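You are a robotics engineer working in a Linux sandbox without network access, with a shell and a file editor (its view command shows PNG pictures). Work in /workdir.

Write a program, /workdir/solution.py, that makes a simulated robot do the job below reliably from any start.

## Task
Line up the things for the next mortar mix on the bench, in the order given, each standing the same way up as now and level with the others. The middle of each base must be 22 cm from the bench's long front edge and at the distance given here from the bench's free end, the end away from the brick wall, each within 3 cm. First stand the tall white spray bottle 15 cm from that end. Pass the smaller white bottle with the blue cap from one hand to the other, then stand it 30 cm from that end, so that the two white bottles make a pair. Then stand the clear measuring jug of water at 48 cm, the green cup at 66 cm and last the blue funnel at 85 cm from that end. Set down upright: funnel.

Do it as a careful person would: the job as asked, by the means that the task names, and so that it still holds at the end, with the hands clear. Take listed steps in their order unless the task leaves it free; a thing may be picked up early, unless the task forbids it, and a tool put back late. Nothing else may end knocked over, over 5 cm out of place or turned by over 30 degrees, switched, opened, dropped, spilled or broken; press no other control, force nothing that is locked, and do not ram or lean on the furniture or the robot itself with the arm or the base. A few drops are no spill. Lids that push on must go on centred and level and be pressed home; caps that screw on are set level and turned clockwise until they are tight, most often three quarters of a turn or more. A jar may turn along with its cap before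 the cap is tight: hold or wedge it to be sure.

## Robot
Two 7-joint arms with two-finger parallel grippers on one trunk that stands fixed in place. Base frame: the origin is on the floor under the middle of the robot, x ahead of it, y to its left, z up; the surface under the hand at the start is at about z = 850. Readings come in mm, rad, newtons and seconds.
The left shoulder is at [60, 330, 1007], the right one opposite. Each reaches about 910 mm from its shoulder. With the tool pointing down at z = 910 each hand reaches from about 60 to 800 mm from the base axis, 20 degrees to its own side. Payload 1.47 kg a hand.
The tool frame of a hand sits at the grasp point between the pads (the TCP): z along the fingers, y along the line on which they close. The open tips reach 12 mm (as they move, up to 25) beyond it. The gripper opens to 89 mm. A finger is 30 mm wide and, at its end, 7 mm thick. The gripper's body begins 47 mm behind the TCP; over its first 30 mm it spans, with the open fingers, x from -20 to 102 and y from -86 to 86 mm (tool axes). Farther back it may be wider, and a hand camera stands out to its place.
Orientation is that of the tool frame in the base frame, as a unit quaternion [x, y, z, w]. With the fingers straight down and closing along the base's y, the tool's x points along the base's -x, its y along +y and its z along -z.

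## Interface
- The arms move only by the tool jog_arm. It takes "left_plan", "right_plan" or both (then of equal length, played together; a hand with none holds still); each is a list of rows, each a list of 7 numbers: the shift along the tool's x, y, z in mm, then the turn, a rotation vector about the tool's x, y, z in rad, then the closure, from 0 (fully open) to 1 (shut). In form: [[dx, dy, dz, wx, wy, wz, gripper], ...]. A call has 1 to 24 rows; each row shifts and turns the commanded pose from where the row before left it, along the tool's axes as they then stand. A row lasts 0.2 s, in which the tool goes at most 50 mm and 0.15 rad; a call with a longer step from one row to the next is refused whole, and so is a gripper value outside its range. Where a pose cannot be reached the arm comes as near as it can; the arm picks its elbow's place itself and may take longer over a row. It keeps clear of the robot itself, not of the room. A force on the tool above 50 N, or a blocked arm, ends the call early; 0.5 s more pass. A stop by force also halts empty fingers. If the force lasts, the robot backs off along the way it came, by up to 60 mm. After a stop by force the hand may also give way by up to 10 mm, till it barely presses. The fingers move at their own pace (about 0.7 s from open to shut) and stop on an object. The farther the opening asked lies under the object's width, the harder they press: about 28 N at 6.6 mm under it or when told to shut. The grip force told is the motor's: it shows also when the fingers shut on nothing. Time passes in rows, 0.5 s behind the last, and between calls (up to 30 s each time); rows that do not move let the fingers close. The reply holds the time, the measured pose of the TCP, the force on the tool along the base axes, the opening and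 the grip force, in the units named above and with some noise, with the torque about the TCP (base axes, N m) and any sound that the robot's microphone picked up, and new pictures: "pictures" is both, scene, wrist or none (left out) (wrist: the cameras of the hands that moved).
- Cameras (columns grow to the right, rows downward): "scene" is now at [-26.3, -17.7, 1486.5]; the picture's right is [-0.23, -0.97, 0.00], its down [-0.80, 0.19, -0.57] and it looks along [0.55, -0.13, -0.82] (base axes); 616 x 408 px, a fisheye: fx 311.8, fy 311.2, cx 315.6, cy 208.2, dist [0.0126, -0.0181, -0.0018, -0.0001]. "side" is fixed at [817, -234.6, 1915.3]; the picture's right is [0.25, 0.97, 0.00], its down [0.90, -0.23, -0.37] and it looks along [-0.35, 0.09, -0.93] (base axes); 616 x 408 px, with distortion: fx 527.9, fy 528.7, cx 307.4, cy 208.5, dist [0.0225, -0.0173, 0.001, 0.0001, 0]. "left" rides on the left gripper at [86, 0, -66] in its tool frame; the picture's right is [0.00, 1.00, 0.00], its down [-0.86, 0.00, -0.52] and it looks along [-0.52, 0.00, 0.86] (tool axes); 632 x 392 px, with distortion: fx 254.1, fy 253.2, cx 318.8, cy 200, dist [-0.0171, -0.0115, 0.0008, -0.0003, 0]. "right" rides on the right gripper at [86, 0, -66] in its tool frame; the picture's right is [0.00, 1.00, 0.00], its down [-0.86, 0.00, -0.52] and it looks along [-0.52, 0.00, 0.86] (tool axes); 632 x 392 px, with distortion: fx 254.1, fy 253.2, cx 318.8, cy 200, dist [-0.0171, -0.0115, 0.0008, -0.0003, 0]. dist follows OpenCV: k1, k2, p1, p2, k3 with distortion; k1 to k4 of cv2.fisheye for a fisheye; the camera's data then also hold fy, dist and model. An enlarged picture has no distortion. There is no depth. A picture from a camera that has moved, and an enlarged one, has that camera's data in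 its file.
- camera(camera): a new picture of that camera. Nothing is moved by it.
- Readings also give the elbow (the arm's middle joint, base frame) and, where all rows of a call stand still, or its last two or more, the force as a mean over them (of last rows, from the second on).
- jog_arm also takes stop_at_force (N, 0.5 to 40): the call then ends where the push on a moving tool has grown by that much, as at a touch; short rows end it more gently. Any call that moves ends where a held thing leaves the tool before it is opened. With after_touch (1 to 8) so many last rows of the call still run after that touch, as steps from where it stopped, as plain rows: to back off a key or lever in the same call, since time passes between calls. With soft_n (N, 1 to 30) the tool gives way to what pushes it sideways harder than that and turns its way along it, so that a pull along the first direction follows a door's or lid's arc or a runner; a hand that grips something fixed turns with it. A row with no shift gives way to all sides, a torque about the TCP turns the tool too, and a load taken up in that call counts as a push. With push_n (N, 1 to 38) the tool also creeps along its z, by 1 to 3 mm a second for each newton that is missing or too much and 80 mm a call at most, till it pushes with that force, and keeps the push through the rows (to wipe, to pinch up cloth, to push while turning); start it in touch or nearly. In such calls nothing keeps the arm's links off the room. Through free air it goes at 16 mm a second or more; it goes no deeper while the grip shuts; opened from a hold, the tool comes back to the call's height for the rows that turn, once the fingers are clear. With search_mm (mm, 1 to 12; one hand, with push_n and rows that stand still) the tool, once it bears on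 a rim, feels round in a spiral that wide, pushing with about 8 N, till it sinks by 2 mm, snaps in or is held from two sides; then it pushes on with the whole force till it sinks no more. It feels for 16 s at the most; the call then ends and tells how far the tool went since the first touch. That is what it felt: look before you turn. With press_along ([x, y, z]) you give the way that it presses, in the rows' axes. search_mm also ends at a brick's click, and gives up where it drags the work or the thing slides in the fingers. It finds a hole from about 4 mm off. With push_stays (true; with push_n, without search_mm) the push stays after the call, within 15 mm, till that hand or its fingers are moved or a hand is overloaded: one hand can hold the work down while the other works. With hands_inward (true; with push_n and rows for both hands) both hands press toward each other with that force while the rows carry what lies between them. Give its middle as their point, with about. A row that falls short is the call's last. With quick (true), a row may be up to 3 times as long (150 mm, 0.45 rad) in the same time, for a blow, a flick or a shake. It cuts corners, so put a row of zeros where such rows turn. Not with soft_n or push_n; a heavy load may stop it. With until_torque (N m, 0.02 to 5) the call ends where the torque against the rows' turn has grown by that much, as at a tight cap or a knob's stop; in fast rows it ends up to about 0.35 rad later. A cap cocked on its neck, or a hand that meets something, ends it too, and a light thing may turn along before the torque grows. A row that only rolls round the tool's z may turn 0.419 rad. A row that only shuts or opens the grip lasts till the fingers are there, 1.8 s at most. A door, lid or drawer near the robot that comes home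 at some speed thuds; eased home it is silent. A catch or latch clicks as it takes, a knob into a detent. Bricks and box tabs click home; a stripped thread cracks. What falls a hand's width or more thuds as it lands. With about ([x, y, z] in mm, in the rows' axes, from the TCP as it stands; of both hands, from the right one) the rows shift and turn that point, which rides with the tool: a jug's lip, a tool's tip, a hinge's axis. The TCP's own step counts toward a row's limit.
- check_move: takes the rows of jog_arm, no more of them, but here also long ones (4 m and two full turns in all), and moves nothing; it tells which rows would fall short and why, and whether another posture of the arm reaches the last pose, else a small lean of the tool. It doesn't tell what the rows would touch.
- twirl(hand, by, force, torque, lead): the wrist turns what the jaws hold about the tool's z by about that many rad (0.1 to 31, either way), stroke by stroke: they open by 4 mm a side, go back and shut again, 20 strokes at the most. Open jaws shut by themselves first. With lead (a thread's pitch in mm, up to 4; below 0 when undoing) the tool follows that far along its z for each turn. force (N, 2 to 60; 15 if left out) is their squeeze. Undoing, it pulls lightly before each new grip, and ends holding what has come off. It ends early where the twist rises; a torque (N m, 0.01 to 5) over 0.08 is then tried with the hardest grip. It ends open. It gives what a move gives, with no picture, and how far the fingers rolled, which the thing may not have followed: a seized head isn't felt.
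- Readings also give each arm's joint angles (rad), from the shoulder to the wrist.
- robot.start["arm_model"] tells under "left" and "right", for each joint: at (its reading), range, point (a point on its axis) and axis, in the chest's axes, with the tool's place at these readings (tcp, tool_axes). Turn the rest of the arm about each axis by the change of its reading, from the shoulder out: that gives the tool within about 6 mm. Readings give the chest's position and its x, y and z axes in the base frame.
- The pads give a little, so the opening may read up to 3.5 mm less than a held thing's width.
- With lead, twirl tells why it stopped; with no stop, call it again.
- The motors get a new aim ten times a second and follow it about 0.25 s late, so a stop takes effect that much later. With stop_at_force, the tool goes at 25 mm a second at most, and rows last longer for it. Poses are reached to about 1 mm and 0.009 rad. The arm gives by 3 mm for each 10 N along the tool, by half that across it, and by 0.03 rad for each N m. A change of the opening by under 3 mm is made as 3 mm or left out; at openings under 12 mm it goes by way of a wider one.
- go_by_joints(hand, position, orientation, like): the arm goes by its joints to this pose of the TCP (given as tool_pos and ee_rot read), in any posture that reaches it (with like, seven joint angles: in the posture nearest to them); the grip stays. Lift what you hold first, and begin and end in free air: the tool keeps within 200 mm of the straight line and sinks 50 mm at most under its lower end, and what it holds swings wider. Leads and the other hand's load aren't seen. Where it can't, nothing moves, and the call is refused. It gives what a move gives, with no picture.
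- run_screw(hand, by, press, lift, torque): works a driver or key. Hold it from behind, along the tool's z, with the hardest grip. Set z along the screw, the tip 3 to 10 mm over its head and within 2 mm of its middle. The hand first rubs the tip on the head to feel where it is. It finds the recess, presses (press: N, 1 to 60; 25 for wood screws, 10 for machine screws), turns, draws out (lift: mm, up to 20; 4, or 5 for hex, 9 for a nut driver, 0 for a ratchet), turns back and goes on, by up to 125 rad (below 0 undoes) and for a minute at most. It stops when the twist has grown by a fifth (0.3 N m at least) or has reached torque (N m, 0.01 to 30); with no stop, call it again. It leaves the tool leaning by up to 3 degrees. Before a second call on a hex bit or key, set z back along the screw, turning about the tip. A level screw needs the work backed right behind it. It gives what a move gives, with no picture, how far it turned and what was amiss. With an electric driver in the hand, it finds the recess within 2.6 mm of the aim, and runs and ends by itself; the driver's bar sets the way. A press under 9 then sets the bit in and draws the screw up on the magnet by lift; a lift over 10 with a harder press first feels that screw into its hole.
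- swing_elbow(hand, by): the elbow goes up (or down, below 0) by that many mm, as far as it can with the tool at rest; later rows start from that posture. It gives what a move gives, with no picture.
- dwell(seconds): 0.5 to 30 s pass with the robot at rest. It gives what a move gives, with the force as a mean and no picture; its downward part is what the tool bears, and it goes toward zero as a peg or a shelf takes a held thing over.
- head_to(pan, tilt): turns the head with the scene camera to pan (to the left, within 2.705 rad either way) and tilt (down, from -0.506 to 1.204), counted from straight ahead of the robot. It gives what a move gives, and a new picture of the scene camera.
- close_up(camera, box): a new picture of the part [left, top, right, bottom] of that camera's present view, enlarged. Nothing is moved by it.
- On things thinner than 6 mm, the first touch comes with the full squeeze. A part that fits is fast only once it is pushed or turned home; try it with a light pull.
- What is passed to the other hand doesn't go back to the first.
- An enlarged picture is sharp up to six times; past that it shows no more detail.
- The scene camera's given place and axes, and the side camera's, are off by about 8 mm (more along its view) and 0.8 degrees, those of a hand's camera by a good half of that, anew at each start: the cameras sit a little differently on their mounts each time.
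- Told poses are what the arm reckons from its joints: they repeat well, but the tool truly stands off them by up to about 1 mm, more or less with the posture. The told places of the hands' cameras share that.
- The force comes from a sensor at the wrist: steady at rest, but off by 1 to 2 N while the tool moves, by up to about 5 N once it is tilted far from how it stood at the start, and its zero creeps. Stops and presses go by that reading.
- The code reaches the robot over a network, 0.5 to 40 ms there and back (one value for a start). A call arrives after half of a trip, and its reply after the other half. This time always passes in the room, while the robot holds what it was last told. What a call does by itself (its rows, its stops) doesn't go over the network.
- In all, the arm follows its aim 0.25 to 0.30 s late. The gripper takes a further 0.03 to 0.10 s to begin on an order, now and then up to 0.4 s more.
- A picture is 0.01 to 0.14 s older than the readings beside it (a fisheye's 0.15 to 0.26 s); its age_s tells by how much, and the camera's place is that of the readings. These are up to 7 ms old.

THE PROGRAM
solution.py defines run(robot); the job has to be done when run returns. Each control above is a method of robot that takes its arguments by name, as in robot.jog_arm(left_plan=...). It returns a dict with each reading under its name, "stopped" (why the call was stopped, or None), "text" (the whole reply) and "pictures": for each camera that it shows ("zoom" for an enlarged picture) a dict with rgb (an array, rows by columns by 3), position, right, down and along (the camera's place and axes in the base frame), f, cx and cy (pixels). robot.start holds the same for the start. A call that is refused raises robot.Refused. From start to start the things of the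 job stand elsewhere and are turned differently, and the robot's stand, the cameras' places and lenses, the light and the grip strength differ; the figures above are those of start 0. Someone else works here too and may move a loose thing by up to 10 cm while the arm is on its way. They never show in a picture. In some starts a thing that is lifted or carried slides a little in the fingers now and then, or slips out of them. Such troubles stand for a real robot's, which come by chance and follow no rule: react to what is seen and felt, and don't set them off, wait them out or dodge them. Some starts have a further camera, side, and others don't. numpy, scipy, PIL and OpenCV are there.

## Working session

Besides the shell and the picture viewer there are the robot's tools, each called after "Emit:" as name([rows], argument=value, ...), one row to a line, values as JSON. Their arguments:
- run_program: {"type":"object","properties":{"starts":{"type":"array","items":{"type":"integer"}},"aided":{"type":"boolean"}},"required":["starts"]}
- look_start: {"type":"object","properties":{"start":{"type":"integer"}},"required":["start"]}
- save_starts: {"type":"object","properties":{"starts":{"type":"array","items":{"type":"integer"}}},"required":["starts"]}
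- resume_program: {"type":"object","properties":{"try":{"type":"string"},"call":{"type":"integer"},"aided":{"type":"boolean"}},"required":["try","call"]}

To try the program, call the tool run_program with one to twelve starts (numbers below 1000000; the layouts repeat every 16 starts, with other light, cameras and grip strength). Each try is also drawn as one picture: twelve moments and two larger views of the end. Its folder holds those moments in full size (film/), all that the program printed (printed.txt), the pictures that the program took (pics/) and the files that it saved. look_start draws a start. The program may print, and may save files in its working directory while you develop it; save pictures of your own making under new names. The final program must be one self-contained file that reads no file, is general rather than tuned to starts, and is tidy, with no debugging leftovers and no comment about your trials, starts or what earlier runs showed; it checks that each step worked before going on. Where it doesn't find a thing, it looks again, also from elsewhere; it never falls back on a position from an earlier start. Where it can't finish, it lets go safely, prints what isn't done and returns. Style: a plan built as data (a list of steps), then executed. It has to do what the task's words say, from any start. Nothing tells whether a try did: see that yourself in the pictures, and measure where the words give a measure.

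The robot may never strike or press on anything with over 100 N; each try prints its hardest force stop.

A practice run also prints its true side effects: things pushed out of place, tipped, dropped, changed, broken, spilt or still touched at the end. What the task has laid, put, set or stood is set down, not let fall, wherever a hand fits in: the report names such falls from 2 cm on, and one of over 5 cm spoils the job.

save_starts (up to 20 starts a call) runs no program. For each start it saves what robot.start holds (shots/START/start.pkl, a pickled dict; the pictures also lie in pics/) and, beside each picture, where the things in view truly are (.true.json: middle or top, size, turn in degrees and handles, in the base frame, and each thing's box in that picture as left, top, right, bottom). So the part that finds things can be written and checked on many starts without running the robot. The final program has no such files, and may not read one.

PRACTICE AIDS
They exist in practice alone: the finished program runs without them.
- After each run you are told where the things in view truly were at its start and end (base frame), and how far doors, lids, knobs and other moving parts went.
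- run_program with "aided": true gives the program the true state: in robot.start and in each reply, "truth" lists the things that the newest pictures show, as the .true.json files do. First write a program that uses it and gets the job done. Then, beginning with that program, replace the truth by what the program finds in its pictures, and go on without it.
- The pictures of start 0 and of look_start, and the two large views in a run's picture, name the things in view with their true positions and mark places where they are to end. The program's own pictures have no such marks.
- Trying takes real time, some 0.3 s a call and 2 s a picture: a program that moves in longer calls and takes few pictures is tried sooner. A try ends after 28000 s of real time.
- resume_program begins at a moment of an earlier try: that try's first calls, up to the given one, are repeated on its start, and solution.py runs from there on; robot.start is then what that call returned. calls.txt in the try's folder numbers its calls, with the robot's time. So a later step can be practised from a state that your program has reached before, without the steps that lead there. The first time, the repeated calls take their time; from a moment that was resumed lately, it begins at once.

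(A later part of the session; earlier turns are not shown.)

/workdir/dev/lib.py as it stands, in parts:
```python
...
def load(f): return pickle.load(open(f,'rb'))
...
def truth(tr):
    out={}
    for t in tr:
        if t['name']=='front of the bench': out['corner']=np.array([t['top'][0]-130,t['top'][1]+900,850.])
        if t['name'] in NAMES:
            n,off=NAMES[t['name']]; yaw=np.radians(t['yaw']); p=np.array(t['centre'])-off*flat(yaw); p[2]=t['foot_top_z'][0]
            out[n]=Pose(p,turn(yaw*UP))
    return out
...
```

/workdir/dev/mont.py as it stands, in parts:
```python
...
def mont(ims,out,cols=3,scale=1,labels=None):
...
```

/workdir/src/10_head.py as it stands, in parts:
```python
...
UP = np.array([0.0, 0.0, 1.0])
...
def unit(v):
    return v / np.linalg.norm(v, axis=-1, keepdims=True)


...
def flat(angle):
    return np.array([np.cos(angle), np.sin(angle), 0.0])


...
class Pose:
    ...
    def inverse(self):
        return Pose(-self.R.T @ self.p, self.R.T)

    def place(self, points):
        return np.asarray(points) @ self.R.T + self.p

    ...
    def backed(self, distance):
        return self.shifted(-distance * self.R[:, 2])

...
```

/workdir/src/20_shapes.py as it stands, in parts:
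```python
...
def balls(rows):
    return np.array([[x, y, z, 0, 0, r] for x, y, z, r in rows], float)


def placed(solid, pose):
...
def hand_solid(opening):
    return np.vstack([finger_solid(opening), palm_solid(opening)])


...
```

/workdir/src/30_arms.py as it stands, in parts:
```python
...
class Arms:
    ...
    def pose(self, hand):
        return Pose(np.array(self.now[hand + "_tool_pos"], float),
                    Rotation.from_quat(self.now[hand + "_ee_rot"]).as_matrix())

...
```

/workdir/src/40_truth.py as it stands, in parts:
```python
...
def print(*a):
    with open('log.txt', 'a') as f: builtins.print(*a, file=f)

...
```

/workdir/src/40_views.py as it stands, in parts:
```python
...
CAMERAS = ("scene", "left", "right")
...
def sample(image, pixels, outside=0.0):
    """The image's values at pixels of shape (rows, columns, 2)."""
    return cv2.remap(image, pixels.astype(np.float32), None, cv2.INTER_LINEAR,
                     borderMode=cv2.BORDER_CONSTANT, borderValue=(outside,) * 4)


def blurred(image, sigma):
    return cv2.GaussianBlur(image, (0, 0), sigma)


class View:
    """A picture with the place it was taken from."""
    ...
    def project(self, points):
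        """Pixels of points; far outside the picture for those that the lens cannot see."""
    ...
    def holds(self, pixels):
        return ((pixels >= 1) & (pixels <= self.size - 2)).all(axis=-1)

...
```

```bash
cd /workdir; cat src/40_views.py dev/lib.py dev/t_cal.py dev/mont.py
```

```text
# ---------------------------------------------------------------- pictures

CAMERAS = ("scene", "left", "right")
MOUNT_DOUBT = np.array([[9, 9, 14, 0.015, 0.015, 0.015]] + [[5, 5, 5, 0.008, 0.008, 0.008]] * 2)
BENCH_TINT = np.array([1.17, 1.0, 0.83])        # of the bench's top in white light


def sample(image, pixels, outside=0.0):
    """The image's values at pixels of shape (rows, columns, 2)."""
    return cv2.remap(image, pixels.astype(np.float32), None, cv2.INTER_LINEAR,
                     borderMode=cv2.BORDER_CONSTANT, borderValue=(outside,) * 4)


def blurred(image, sigma):
    return cv2.GaussianBlur(image, (0, 0), sigma)


class View:
    """A picture with the place it was taken from."""

    def __init__(self, camera, picture, mount=np.zeros(6)):
        self.camera = camera
        self.rgb = picture["rgb"].astype(np.float32) + 6
        self.size = np.array(self.rgb.shape[1::-1])
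        self.focal = np.array([picture["f"], picture.get("fy", picture["f"])])
        self.centre = np.array([picture["cx"], picture["cy"]])
        self.fisheye = picture.get("model") == "fisheye"
        self.dist = np.array(picture.get("dist", np.zeros(5)), float)
        axes = np.column_stack([picture[axis] for axis in ("right", "down", "along")])
        self.told = Pose(np.array(picture["position"], float), Rotation.from_matrix(axes).as_matrix())
        self.remount(mount)

    def remount(self, mount):
        """Correct the told place by a shift and a turn in the camera's own axes."""
        self.pose = self.told @ Pose(mount[:3], turn(mount[3:]))

    def project(self, points):
        """Pixels of points; far outside the picture for those that the lens cannot see."""
        local = (points - self.pose.p) @ self.pose.R
        x, y, z, k = local[..., 0], local[..., 1], local[..., 2], self.dist
        off_axis = np.hypot(x, y) + 1e-6
        if self.fisheye:
            angle = np.arctan2(off_axis, z)
            scale = angle * np.polyval([*k[::-1], 1], angle ** 2) / off_axis
            x, y, seen = x * scale, y * scale, angle < 1.05
        else:
            seen = z > 0.5 * off_axis
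            x, y = x / np.where(seen, z, 1e9), y / np.where(seen, z, 1e9)
            r2 = x * x + y * y
            scale = 1 + r2 * (k[0] + r2 * (k[1] + r2 * k[4]))
            x, y = (x * scale + 2 * k[2] * x * y + k[3] * (r2 + 2 * x * x),
                    y * scale + 2 * k[3] * x * y + k[2] * (r2 + 2 * y * y))
        return np.where(seen[..., None], np.stack([x, y], axis=-1) * self.focal + self.centre, -1e4)

    def holds(self, pixels):
        return ((pixels >= 1) & (pixels <= self.size - 2)).all(axis=-1)

    def from_above(self):
        """The picture laid onto the plane of the bench's top, and where it covers that plane."""
        pixels = self.project(PLANE)
        return sample(self.rgb, pixels, 1.0), self.holds(pixels)


PLANE_CELL = 2.0
PLANE = np.stack(np.meshgrid(np.arange(200, 1000, PLANE_CELL), np.arange(-900, 800, PLANE_CELL), [BENCH_Z],
                             indexing="ij"), axis=-1)[:, :, 0]


def bench_colour(views):
    """The bench's usual colour in the pictures of one camera: that of the warmer half of its top."""
    near = (PLANE[..., 0] > 420) & (PLANE[..., 0] < 650) & (np.abs(PLANE[..., 1]) < 420)
    colours = np.vstack([image[covered & near] for image, covered in map(View.from_above, views)])
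    warmth = colours[:, 0] / colours[:, 2]
    return np.median(colours[warmth > np.median(warmth)], axis=0)


def tan_share(image, colour):
    """1 where a picture has the bench's tan, 0 where it is grey or of another colour."""
    red, green, blue = np.moveaxis(np.log(blurred(image, 1.0) / colour), -1, 0)
    return (np.clip((0.2 - np.abs(red - blue)) / 0.1, 0, 1) * (np.abs(red + blue - 2 * green) < 0.15)
            * (np.abs(green) < 0.7))


def matches_on_bench(first, second, reach):
    """Pairs of places on the plane where two views from above show the same patch of the bench."""
    half, pairs = 14, []
    (texture_a, usable_a), (texture_b, usable_b) = first, second
    rim = half + reach
    for i, j in np.argwhere((usable_a & usable_b)[rim:-rim:half, rim:-rim:half]) * half + rim:
        fit = cv2.matchTemplate(texture_b[i - rim:i + rim + 1, j - rim:j + rim + 1],
                                texture_a[i - half:i + half + 1, j - half:j + half + 1], cv2.TM_CCOEFF_NORMED)
        a, b = np.unravel_index(fit.argmax(), fit.shape)
        if fit[a, b] > 0.6 and 0 < a < 2 * reach and 0 < b < 2 * reach:
            peak = [(line[0] - line[2]) / (2 * (line[0] + line[2] - 2 * line[1]) - 1e-9)
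                    for line in (fit[a - 1:a + 2, b], fit[a, b - 1:b + 2])]
            shift = (np.array([a, b]) - reach + peak) * PLANE_CELL
            pairs.append([PLANE[i, j], PLANE[i, j] + [*shift, 0]])
    return np.array(pairs).reshape(-1, 2, 3)


def calibrate(views, colours):
    """Mount corrections, one row a camera, that make all views agree on the marks on the bench."""
    mounts = np.zeros((len(CAMERAS), 6))
    for reach, tolerance in ((20, 4.0), (5, 1.0)):
        maps = []
        for view in views:
            image, covered = view.from_above()
            warmth = np.log(image[..., 0] / image[..., 2]) - 0.7 * np.log(image[..., 1])
            tan = cv2.blur(tan_share(image, colours[view.camera]), (29, 29))
            maps.append((np.clip(blurred(warmth, 1.2) - blurred(warmth, 7), -0.15, 0.15),
                         ndimage.minimum_filter(covered, 29) & (tan > 0.45)))
        rays = []
        for (a, first), (b, second) in itertools.combinations(zip(views, maps), 2):
            pairs = matches_on_bench(first, second, reach)
            if a.camera != "scene" or b.camera != "scene":
                rays.append([(view, view.pose.inverse().place(pairs[:, k])) for k, view in enumerate((a, b))])

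        def misfit(scaled):
            for view in views:
                view.remount((scaled.reshape(-1, 6) * MOUNT_DOUBT)[CAMERAS.index(view.camera)])
            apart = []
            for pair in rays:
                hits = []
                for view, local in pair:
                    ray = local @ view.pose.R.T
                    hits.append(view.pose.p[:2] + ray[:, :2] * (BENCH_Z - view.pose.p[2]) / ray[:, 2:])
                apart.append((hits[0] - hits[1]).ravel() / tolerance)
            return np.concatenate([*apart, 0.5 * scaled])

        best = optimize.least_squares(misfit, (mounts / MOUNT_DOUBT).ravel(), loss="cauchy").x
        agreeing = int((np.abs(misfit(best)[:-best.size]) < 2).sum()) // 2
        mounts = best.reshape(-1, 6) * MOUNT_DOUBT
    return mounts, agreeing


@dataclass(frozen=True)
class Bench:
    corner: np.ndarray   # where the front edge meets the free end
    inward: np.ndarray
    along: np.ndarray

    def point(self, from_front, from_end):
        return self.corner + np.multiply.outer(from_front, self.inward) + np.multiply.outer(from_end, self.along)

    def from_front(self, points):
        return (points - self.corner) @ self.inward

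    def from_end(self, points):
        return (points - self.corner) @ self.along


def find_bench(views, colours):
    """The bench's front edge and free end: the lines at which the tan of its top stops in all views."""
    tans = []
    for view in views:
        image, covered = view.from_above()
        tans.append(np.where(covered, tan_share(image, colours[view.camera]), np.nan))
    known = np.isfinite(tans).sum(axis=0)
    tan = np.nansum(tans, axis=0) / np.maximum(known, 1)

    def strongest_step(direction, where):
        distance = PLANE[where] @ direction
        bins = ((distance - distance.min()) / PLANE_CELL + 0.5).astype(int)
        profile = np.bincount(bins, tan[where]) / np.maximum(np.bincount(bins), 30)
        step = np.convolve(profile, [0.05] * 10 + [0.5] * 2 + [-0.5] * 2 + [-0.05] * 10, "same")
        return step.max(), distance.min() + (step.argmax() - 0.5) * PLANE_CELL

    middle = (known > 1) & (np.abs(PLANE[..., 1] + 100) < 520) & (PLANE[..., 0] < 620)
    (front_step, front), angle = max((strongest_step(flat(a), middle), a) for a in np.radians(np.arange(-12, 12.1, 0.25)))
    inward, along = flat(angle), flat(angle - np.pi / 2)
    strip = (known > 1) & (np.abs(PLANE @ inward - front - 170) < 160) & (PLANE[..., 1] > 100)
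    end_step, end = strongest_step(along, strip)
    return Bench(front * inward + end * along + BENCH_Z * UP, inward, along), min(front_step, end_step)

import sys, glob, pickle, os, time
sys.path.insert(0,'/workdir/dev')
from mont import mont
for f in ['10_head','20_shapes','30_arms','40_views','42_outlines']:
    if os.path.exists(f'/workdir/src/{f}.py'): exec(open(f'/workdir/src/{f}.py').read())
def load(f): return pickle.load(open(f,'rb'))
NAMES = {'spray bottle': ('spray bottle', -2.5), 'plasticiser bottle': ('small bottle', 0), 'measuring jug': ('jug', 14.5), 'mixing cup': ('cup', 0), 'funnel': ('funnel', 10)}
def truth(tr):
    out={}
    for t in tr:
        if t['name']=='front of the bench': out['corner']=np.array([t['top'][0]-130,t['top'][1]+900,850.])
        if t['name'] in NAMES:
            n,off=NAMES[t['name']]; yaw=np.radians(t['yaw']); p=np.array(t['centre'])-off*flat(yaw); p[2]=t['foot_top_z'][0]
            out[n]=Pose(p,turn(yaw*UP))
    return out
OLD=[d for d in sorted(glob.glob('/workdir/runs/00[67]*')) if os.path.exists(d+'/z1.pkl')]
def survey(d):
    ds=[load(f'{d}/{n}.pkl') for n in ['v001','v002','v003','v004','v005','v006','v007','z0','z1']]
    return ds,[View(x['cam'],x['pic']) for x in ds]
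from lib import *
for d in OLD:
    ds,views=survey(d); t=time.time()
    col={c:bench_colour([v for v in views if v.camera==c]) for c in CAMERAS}
    m,n=calibrate(views,col); b,q=find_bench(views,col)
    pickle.dump((m,col),open(d+'/cal.pkl','wb'))
    print(d[-11:],n,round(time.time()-t,1),'bench',np.round(b.corner-truth(ds[6]['truth'])['corner'],1)[:2],np.round(np.degrees(b.inward[1]),2),round(q,2),[np.round(col[c]/col[c][1],2).tolist()[::2]+[int(col[c][1])] for c in CAMERAS])
    print('    ',*[np.round(np.r_[x[:3],np.degrees(x[3:])],1).tolist() for x in m])
import sys,pickle
from PIL import Image, ImageDraw
import os
def mont(ims,out,cols=3,scale=1,labels=None):
    ims=[Image.fromarray(i) if not isinstance(i,Image.Image) else i for i in ims]
    if scale!=1: ims=[i.resize((int(i.width*scale),int(i.height*scale)),Image.LANCZOS) for i in ims]
    w=max(i.width for i in ims); h=max(i.height for i in ims)
    cols=min(cols,len(ims)); M=Image.new('RGB',(w*cols,h*((len(ims)+cols-1)//cols)))
    for k,i in enumerate(ims):
        M.paste(i,(w*(k%cols),h*(k//cols)))
        if labels: ImageDraw.Draw(M).text((w*(k%cols)+3,h*(k//cols)+3),str(labels[k]),fill=(255,0,255))
    M.save(out)
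if __name__=='__main__':
    out,cols,scale=sys.argv[1],int(sys.argv[2]),float(sys.argv[3])
    mont([pickle.load(open(f,'rb'))['pic']['rgb'] if f.endswith('pkl') else Image.open(f).convert('RGB') for f in sys.argv[4:]],out,cols,scale,[os.path.basename(f) for f in sys.argv[4:]])
```

```bash
cd /workdir; python dev/mont.py dev/o.png 3 1 runs/007_start56/v00{1,2,3,4,5,6,7}.pkl runs/007_start56/z0.pkl runs/007_start56/z1.pkl; cd dev; time python t_cal.py
```

```text
006_start11 4413 7.1 bench [0.5 2.8] -1.0 0.51 [[1.1299999952316284, 0.8899999856948853, 117], [1.1100000143051147, 0.8999999761581421, 135], [1.1299999952316284, 0.8899999856948853, 124]]
     [4.4, 0.4, -8.5, 0.4, -0.3, 0.9] [1.9, 5.1, 9.0, -0.0, -0.3, 0.0] [2.8, -1.3, 0.7, 0.3, 0.1, 0.9]
006_start14 4317 6.5 bench [-20.6   2.4] -0.25 0.48 [[1.090000033378601, 0.9399999976158142, 114], [1.1200000047683716, 0.9300000071525574, 112], [1.100000023841858, 0.9300000071525574, 121]]
     [1.7, -4.1, 3.1, -0.2, -0.8, -0.2] [-0.9, 0.7, 8.3, 0.0, 0.2, 0.1] [-0.4, 4.2, 7.8, -0.1, -0.2, 0.2]
006_start21 5030 6.8 bench [1.4 0.4] -0.25 0.46 [[1.159999966621399, 0.8399999737739563, 114], [1.1299999952316284, 0.8700000047683716, 108], [1.1399999856948853, 0.8700000047683716, 113]]
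     [3.3, 2.8, 5.5, -0.3, 0.3, -0.1] [5.9, -0.3, 10.9, 0.4, -0.1, -0.0] [5.5, 1.9, -3.3, -0.1, -0.0, 0.0]
006_start38 4666 7.5 bench [-126.3   -1.2] 0.75 0.49 [[1.1200000047683716, 0.8899999856948853, 102], [1.1799999475479126, 0.8399999737739563, 128], [1.190000057220459, 0.8399999737739563, 131]]
     [-0.7, 5.8, -9.0, -0.5, -0.3, 0.1] [0.7, 2.3, -1.5, -0.1, -0.5, 0.1] [0.0, 1.2, 4.1, 0.3, 0.2, 0.3]
007_start21 4783 8.3 bench [1.4 0.4] -0.25 0.45 [[1.159999966621399, 0.8399999737739563, 114], [1.1299999952316284, 0.8700000047683716, 108], [1.1399999856948853, 0.8700000047683716, 113]]
     [3.6, 2.8, 3.8, -0.3, 0.3, -0.1] [6.6, 2.0, 10.2, 0.6, -0.2, -0.0] [5.1, 1.3, -4.6, -0.3, -0.0, 0.0]
007_start30 4309 7.1 bench [-21.   1.] 0.0 0.35 [[1.159999966621399, 0.8399999737739563, 121], [1.1100000143051147, 0.8700000047683716, 161], [1.0800000429153442, 0.8600000143051147, 103]]
     [-11.2, -4.2, 1.4, -0.0, 0.5, -0.4] [-0.9, -0.7, 2.3, -0.1, -0.3, -0.1] [-0.9, 5.9, -3.8, 0.4, -0.0, 0.3]
007_start43 4450 7.9 bench [-3.  1.] 0.0 0.54 [[1.090000033378601, 0.8700000047683716, 97], [1.1299999952316284, 0.8700000047683716, 116], [1.1200000047683716, 0.8500000238418579, 123]]
     [-2.6, -0.3, -2.2, -0.3, -0.2, 0.3] [-2.3, 5.0, -5.3, -0.2, -0.3, 0.0] [-2.9, 0.4, -5.8, 0.2, -0.1, 0.4]
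007_start56 4726 6.6 bench [-129.5   -5.4] 1.0 0.46 [[1.1200000047683716, 0.8999999761581421, 124], [1.1100000143051147, 0.8899999856948853, 130], [1.1299999952316284, 0.8999999761581421, 133]]
     [2.0, -1.0, -1.0, -0.1, -0.4, -0.9] [-3.7, 3.6, -0.6, 0.1, -0.2, -0.1] [3.6, -0.3, 0.7, -0.3, 0.2, 0.0]
007_start63 4723 7.6 bench [-19.   3.] 0.0 0.52 [[1.090000033378601, 0.8999999761581421, 122], [1.090000033378601, 0.8700000047683716, 135], [1.190000057220459, 0.8500000238418579, 127]]
     [-3.0, 2.0, 0.8, -0.4, 0.9, -0.3] [-2.3, 1.1, -0.3, 0.2, -0.1, 0.3] [7.8, 0.6, 1.2, 0.5, 0.2, 0.0]
real	1m6.522s
user	1m15.590s
sys	0m0.708s
```

View /workdir/dev/o.png

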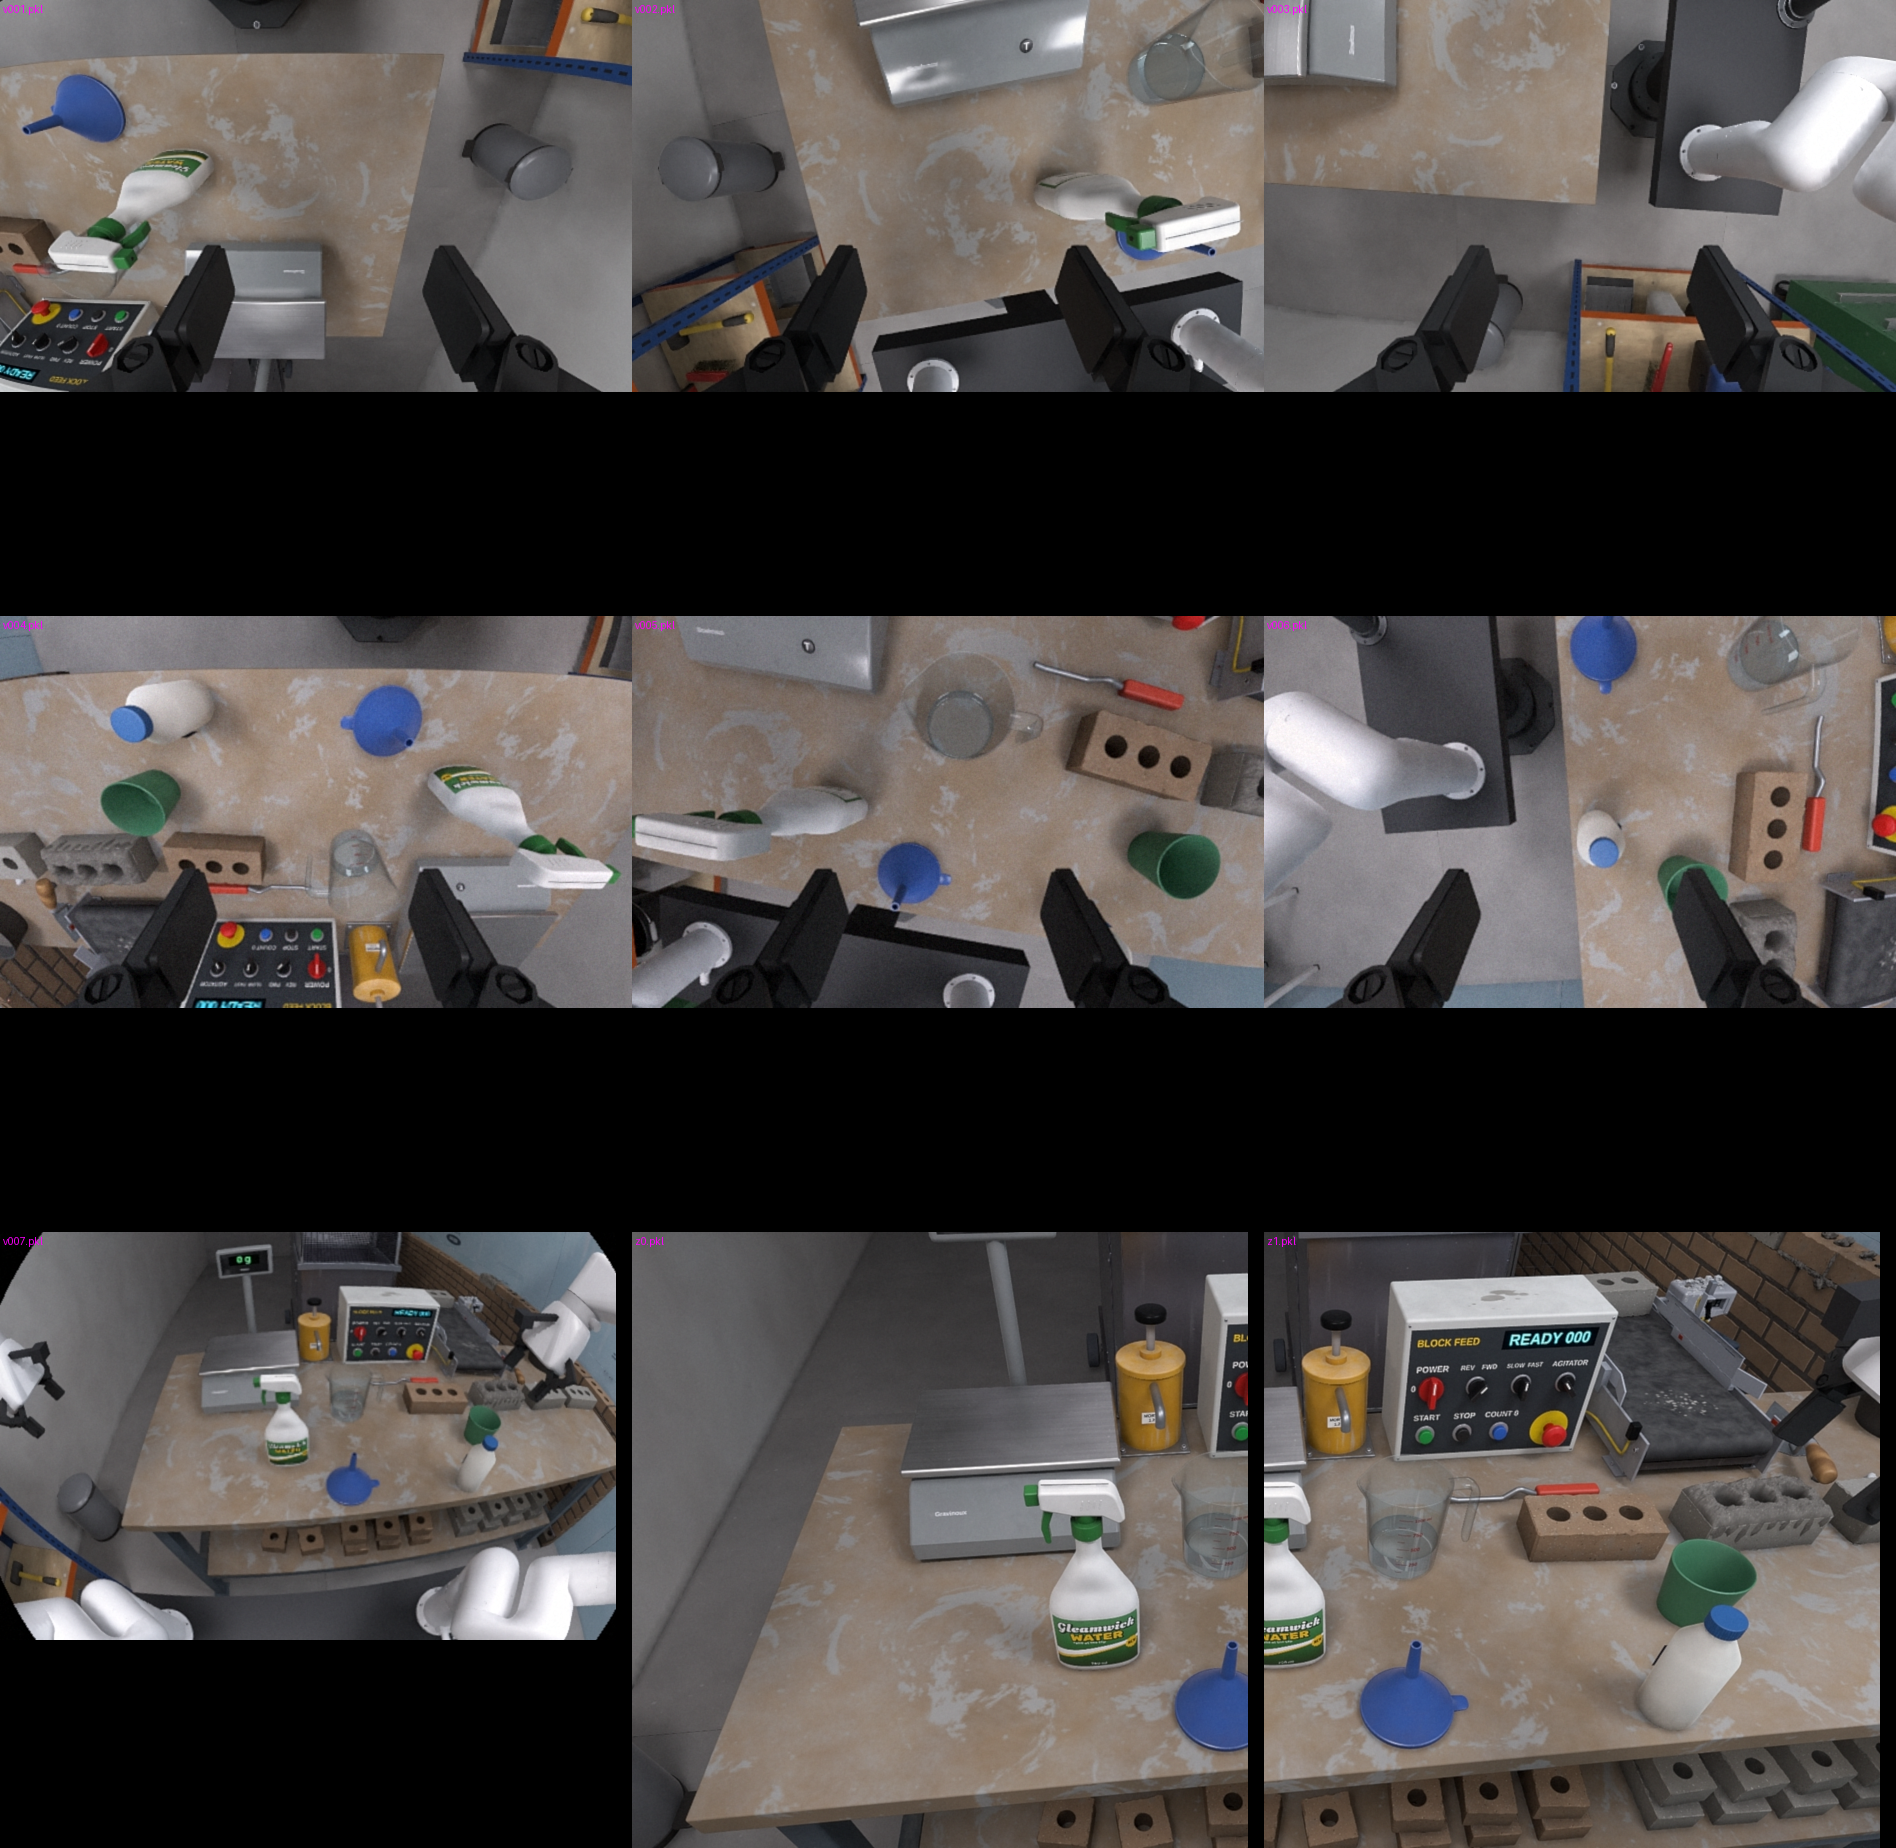

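```bash
cd /workdir; cat > dev/t_crop.py <<'E'
from lib import *
ims=[];labs=[]
d='/workdir/runs/007_start56'
fs=sorted(glob.glob(d+'/v*.pkl'))
for f in fs[7:]:
    x=load(f)
    if x['cam']!='scene': ims.append(x['pic']['rgb']); labs.append(os.path.basename(f))
print(len(ims))
mont(ims,'o.png',5,0.62,labs)
E
cd dev; python t_crop.py
```

```text
29
```

View /workdir/dev/o.png

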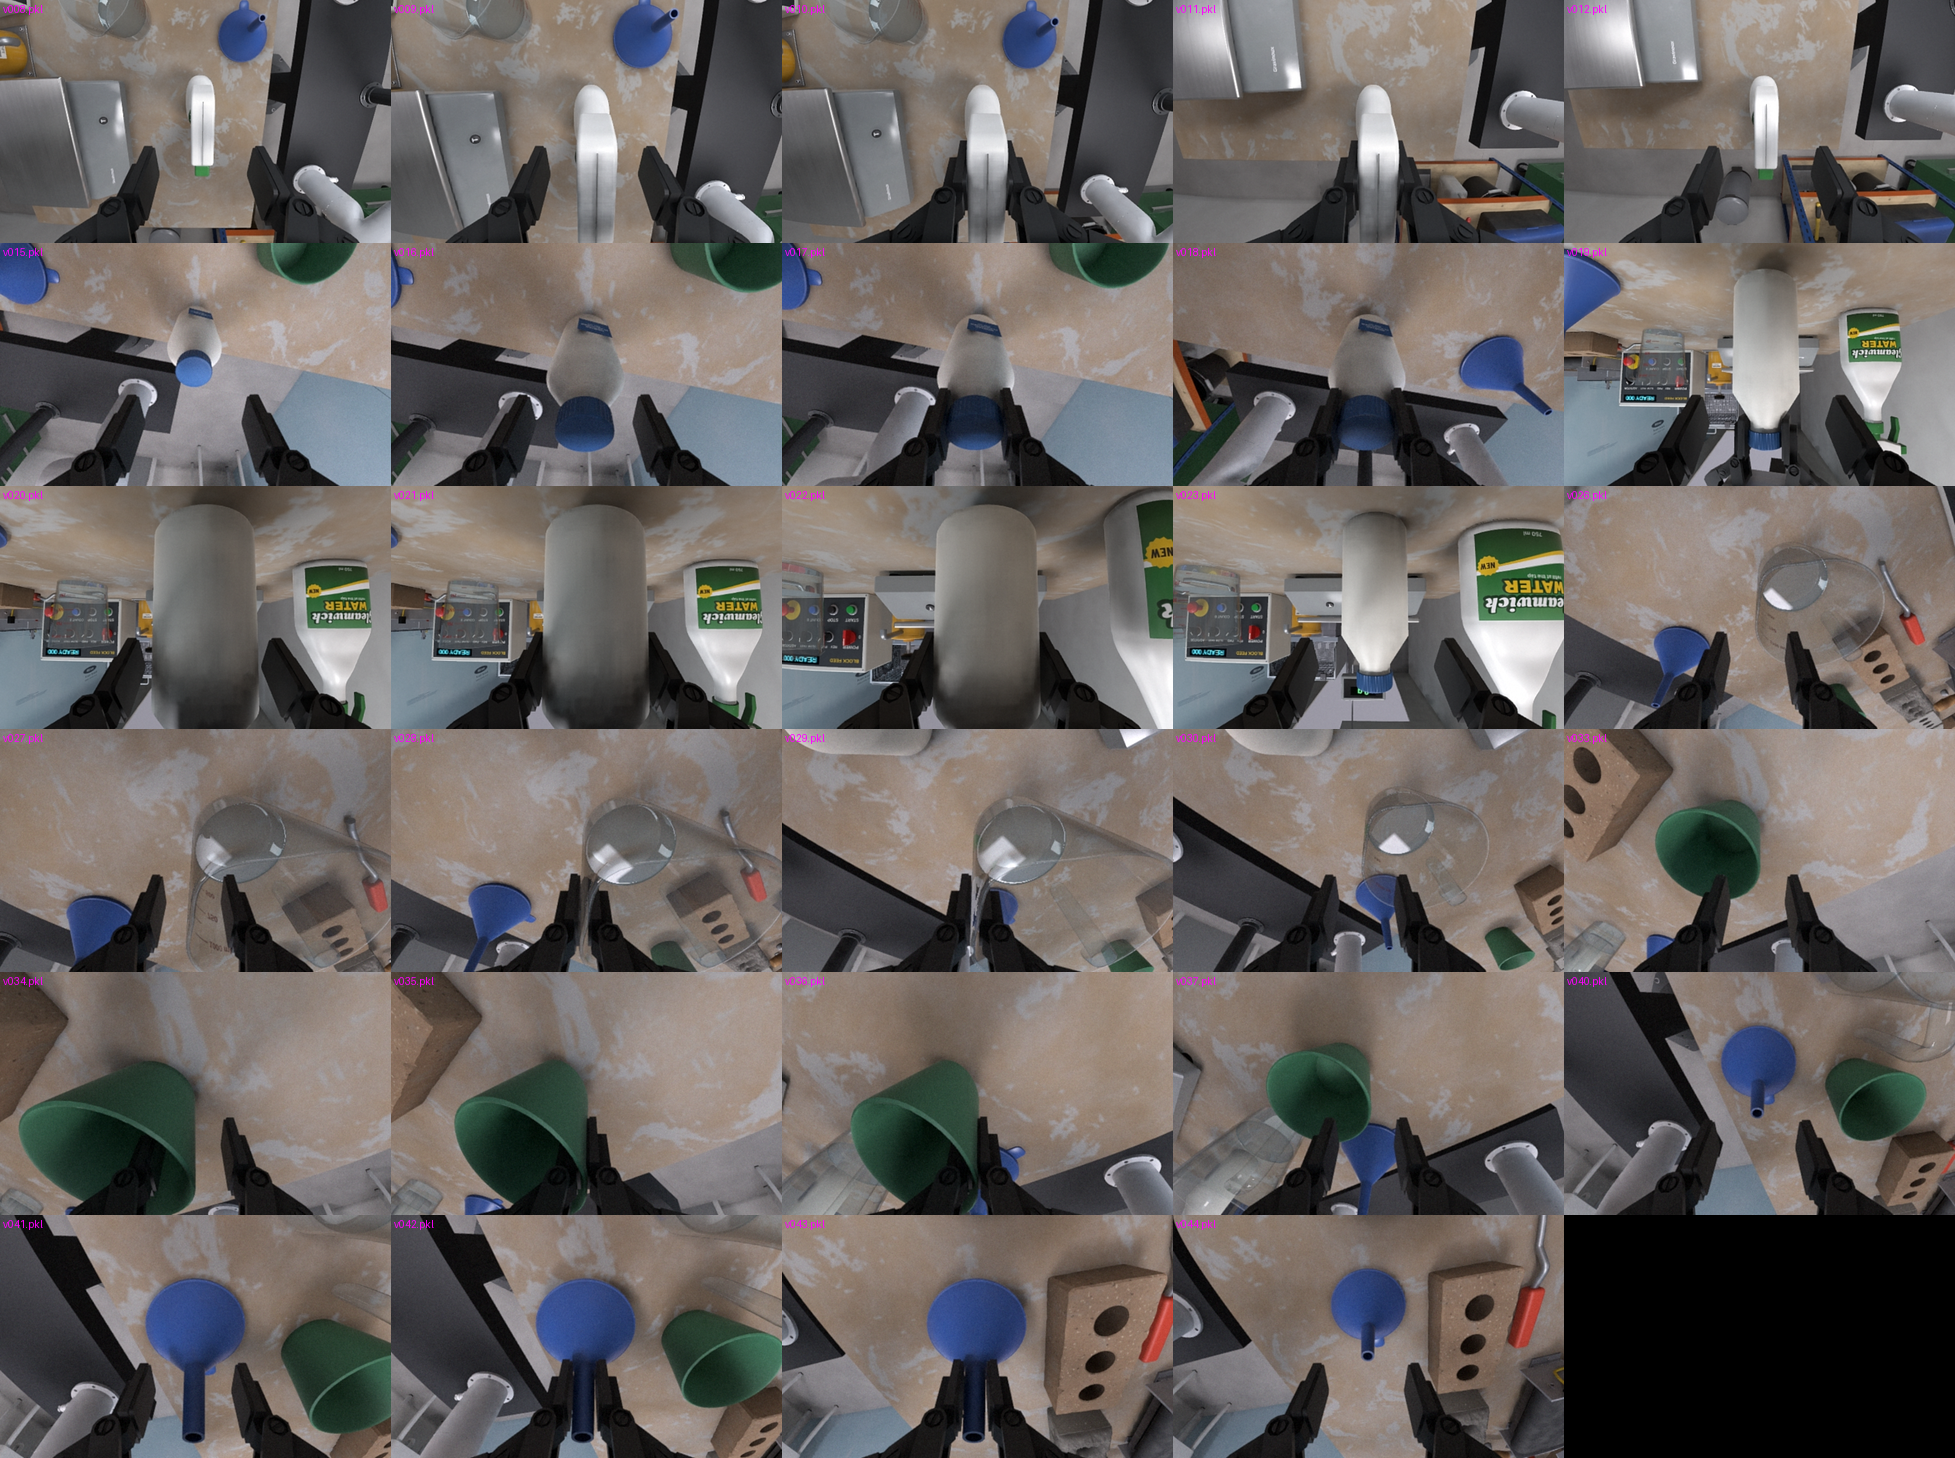

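```bash
cd /workdir; cat > src/42_outlines.py <<'E'

# ---------------------------------------------------------------- finding things by their outlines

@dataclass(frozen=True)
class Part:
    cue: str             # what shows its outline: "green", "blue", "edge" (any colour) or "glass"
    corners: np.ndarray  # of a convex body, in the thing's frame
    marks: int           # how many points of its outline are looked at
    round: bool = True   # looks the same however the thing is turned


def rings(*rows):
    """Corners on level rings, from rows (height, radius) or (height, radius along x, radius along y)."""
    circle = flat(np.linspace(0, 2 * np.pi, 32, endpoint=False))
    return np.vstack([circle * (radii[0], radii[-1], 0) + z * UP for z, *radii in rows])


def slab(width, *corners):
    """Corners of a flat body across the thing's y, from its side view's corners (x, z)."""
    return np.array([[x, side * width / 2, z] for x, z in corners for side in (-1, 1)], float)


PARTS = {       # each thing from the top down
    "spray bottle": [
        Part("edge", slab(24, (-44, 270), (22, 270), (38, 258), (40, 232), (-44, 246)), 36, False),
        Part("green", slab(16, (-57, 251), (-57, 267), (-44, 267), (-44, 251)), 10, False),
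        Part("green", rings((203, 16.5), (226, 16.5)), 20),
        Part("edge", rings((2, 53, 29), (105, 53, 29), (172, 14)), 40, False)],
    "small bottle": [
        Part("blue", rings((152, 18.5), (168, 18.5)), 40),
        Part("edge", rings((0, 33), (3, 35), (112, 35), (143, 15.5)), 40)],
    "jug": [
        Part("glass", rings((145, 58.5)), 36),
        Part("glass", rings((48, 50.5)), 36),
        Part("glass", rings((0, 50), (145, 58.5)), 40),
        Part("glass", slab(18, (58, 138), (98, 138), (98, 127), (58, 127)), 10, False),
        Part("glass", slab(18, (88, 125), (100, 125), (100, 30), (88, 30)), 16, False)],
    "cup": [
        Part("green", rings((0, 40), (85, 51.5)), 60)],
    "funnel": [
        Part("blue", rings((70, 7.5), (125, 5)), 20),
        Part("blue", rings((0, 57.5), (5, 57.5), (70, 7.5)), 60),
        Part("blue", slab(22, (56, 0), (76, 0), (76, 3), (56, 3)), 10, False)],
}


def within(points, polygon):
    sides = np.roll(polygon, -1, axis=0) - polygon
    to = points[:, None] - polygon
    return (sides[:, 0] * to[..., 1] - sides[:, 1] * to[..., 0] > 0).all(axis=1)


def outline(parts, eye):
    """For each part, the points of its outline as seen from eye, and the outline's direction there."""
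    ahead = unit(np.mean([part.corners.mean(axis=0) for part in parts], axis=0) - eye)
    right = unit(np.cross(ahead, (0.1, 0.2, 1)))
    axes = np.column_stack([right, np.cross(ahead, right), ahead])

    def on_screen(points):
        local = (points - eye) @ axes
        return local[:, :2] / np.maximum(local[:, 2:], 5)

    hulls = [part.corners[cv2.convexHull(np.float32(on_screen(part.corners)), returnPoints=False)[:, 0]]
             for part in parts]
    lines = []
    for k, (part, hull) in enumerate(zip(parts, hulls)):
        sides = np.roll(hull, -1, axis=0) - hull
        ends = np.cumsum(np.linalg.norm(np.cross(sides, ahead), axis=1) + 1e-6)
        where = np.interp((np.arange(part.marks) + 0.5) / part.marks * ends[-1], [0, *ends], range(len(hull) + 1))
        side = where.astype(int)
        points = hull[side] + (where - side)[:, None] * sides[side]
        shown = np.ones(part.marks, bool)
        for j, other in enumerate(parts):
            if other.cue != "glass" and (j < k or j > k and other.cue == part.cue != "edge"):
                shown &= ~within(on_screen(points), on_screen(hulls[j]))
        lines.append((points[shown], unit(sides[side][shown])))
    return lines


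def hidden(points, eye, blockers):
    """Which points lie behind one of the balls."""
    rays = unit(points - eye)
    to = blockers[:, :3] - eye
    along = rays @ to.T
    near = (to ** 2).sum(axis=1) - along ** 2 < blockers[:, 5] ** 2
    return (near & (along > 0) & (along < np.linalg.norm(points - eye, axis=1)[:, None])).any(axis=1)


def gradient(image):
    return cv2.Sobel(image, -1, 1, 0, scale=1 / 8), cv2.Sobel(image, -1, 0, 1, scale=1 / 8)


def cue_field(view, cue, blur):
    """Two numbers a pixel: the way into a colour, or the doubled angle of an edge's normal."""
    key = ("edge" if cue == "glass" else cue, blur)
    if key not in view.fields:
        logs = np.log(blurred(view.rgb / view.white, 0.8))
        red, green, blue = np.moveaxis(logs, -1, 0)
        if cue in ("green", "blue"):
            share = green - np.maximum(red, blue) - 0.08 if cue == "green" else np.minimum(blue - red - 0.3, blue - green)
            field = np.dstack(gradient(blurred(np.clip(share / 0.16, 0, 1), blur))) * 2.5 * np.hypot(blur, 0.8)
        else:
            gx, gy = gradient(logs)
            tensor = np.dstack([(gx * gx - gy * gy).sum(axis=2), 2 * (gx * gy).sum(axis=2), (gx * gx + gy * gy).sum(axis=2)])
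            noise = np.median(tensor[..., 2])
            tensor = blurred(tensor / np.sqrt(tensor[..., 2:] + noise), blur)
            field = tensor[..., :2] / (0.6 * tensor[..., 2:] + 0.4 * blurred(tensor[..., 2:], 2.5 * blur)[..., None])
        view.fields[key] = field
    return view.fields[key]


def match(views, parts, pose, shifts, reach, blockers):
    """For each shift of the pose: how well the views show the parts' outlines, and how many views' worth is seen."""
    total, seen = np.zeros(len(shifts)), np.zeros(len(shifts))
    count = sum(part.marks for part in parts)
    for view in views:
        eye = view.pose.p
        distance = np.linalg.norm(pose.p + 80 * UP - eye)
        blur = 2.0 ** np.clip(np.round(np.log2(reach * view.focal[0] / distance)), 0, 4)
        for part, (points, directions) in zip(parts, outline(parts, pose.inverse().place(eye))):
            points, directions = pose.place(points), directions @ pose.R.T
            pixels = view.project(points)
            shown = (pixels[:, 0] > -1e3) & ~hidden(points, eye, np.vstack([view.robot, blockers]))
            if not shown.any():
                continue
            along = (view.project(points + directions) - pixels)[shown]
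            angle = np.arctan2(along[:, 0], -along[:, 1]) * (1 if part.cue in ("green", "blue") else 2)
            pixels = view.project(points[shown] + shifts[:, None])
            field = sample(cue_field(view, part.cue, blur), pixels)
            inside = view.holds(pixels)
            total += (inside * (field[..., 0] * np.cos(angle) + field[..., 1] * np.sin(angle))).sum(axis=1) / count
            seen += inside.sum(axis=1) / count
    return total / (seen + 0.15), seen
E
python - <<'E'
import re
p='/workdir/src/10_head.py'; s=open(p).read()
s=s.replace("return np.array([np.cos(angle), np.sin(angle), 0.0])","return np.stack([np.cos(angle), np.sin(angle), np.zeros_like(angle, float)], axis=-1)")
open(p,'w').write(s)
p='/workdir/src/40_views.py'; s=open(p).read()
s=s.replace("""        self.remount(mount)

    def remount""","""        self.remount(mount)
        self.white = np.ones(3, np.float32)
        self.robot = np.zeros((0, 6))
        self.fields = {}

    def remount""")
open(p,'w').write(s)
E
cat >> dev/lib.py <<'E'
def robot_balls(last):
    out=[np.zeros((0,6))]
    for h in SIDE:
        if h+'_tool_pos' not in last: continue
        t=Pose(np.array(last[h+'_tool_pos'],float),Rotation.from_quat(last[h+'_ee_rot']).as_matrix())
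        hs=hand_solid(last[h+'_finger_gap'])[:-3]
        out.append(placed(hs,t))
        w=t.backed(247).p; e=np.array(last[h+'_elbow'])
        out.append(balls((*(w+(e-w)*k),55) for k in np.linspace(0,1,8)))
    return np.vstack(out)
def mkview(x,d):
    m,col=load(d+'/cal.pkl')
    v=View(x['cam'],x['pic'],m[CAMERAS.index(x['cam'])]); w=col[x['cam']]/np.array([1.13,1,.88]); v.white=np.float32(w/w[1]); v.robot=robot_balls(x['last'])
    return v
def draw(v,name,pose,im,scale=1,blockers=np.zeros((0,6))):
    parts=PARTS[name]
    for part,(p,dirs) in zip(parts,outline(parts,pose.inverse().place(v.pose.p))):
        if not len(p): continue
        p=pose.place(p); px=v.project(p); h=hidden(p,v.pose.p,np.vstack([v.robot,blockers]))
        for q,hh in zip(px,h):
            if q[0]>-100: cv2.circle(im,tuple(int(c*16) for c in (q+.5)*scale-.5),20,(0,255,255) if hh else (255,0,0),-1,cv2.LINE_AA,4)
E
cat > dev/t_over.py <<'E'
from lib import *
d='/workdir/runs/'+sys.argv[1]; ims=[]
for n in sys.argv[2:]:
    x=load(f'{d}/{n}.pkl'); v=mkview(x,d); T=truth(x['truth']); s=950/v.size[0] if v.size[1]<500 else 1.3
    im=cv2.resize(x['pic']['rgb'],None,fx=s,fy=s,interpolation=cv2.INTER_CUBIC)
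    for name in PARTS:
        if name in T: draw(v,name,T[name],im,s)
    ims.append(im[:620])
mont(ims,'o.png',2,1,sys.argv[2:])
E
cd dev; python t_over.py 007_start56 v004 v005 z0 z1 v008 v026
```

```text
(no output)
```

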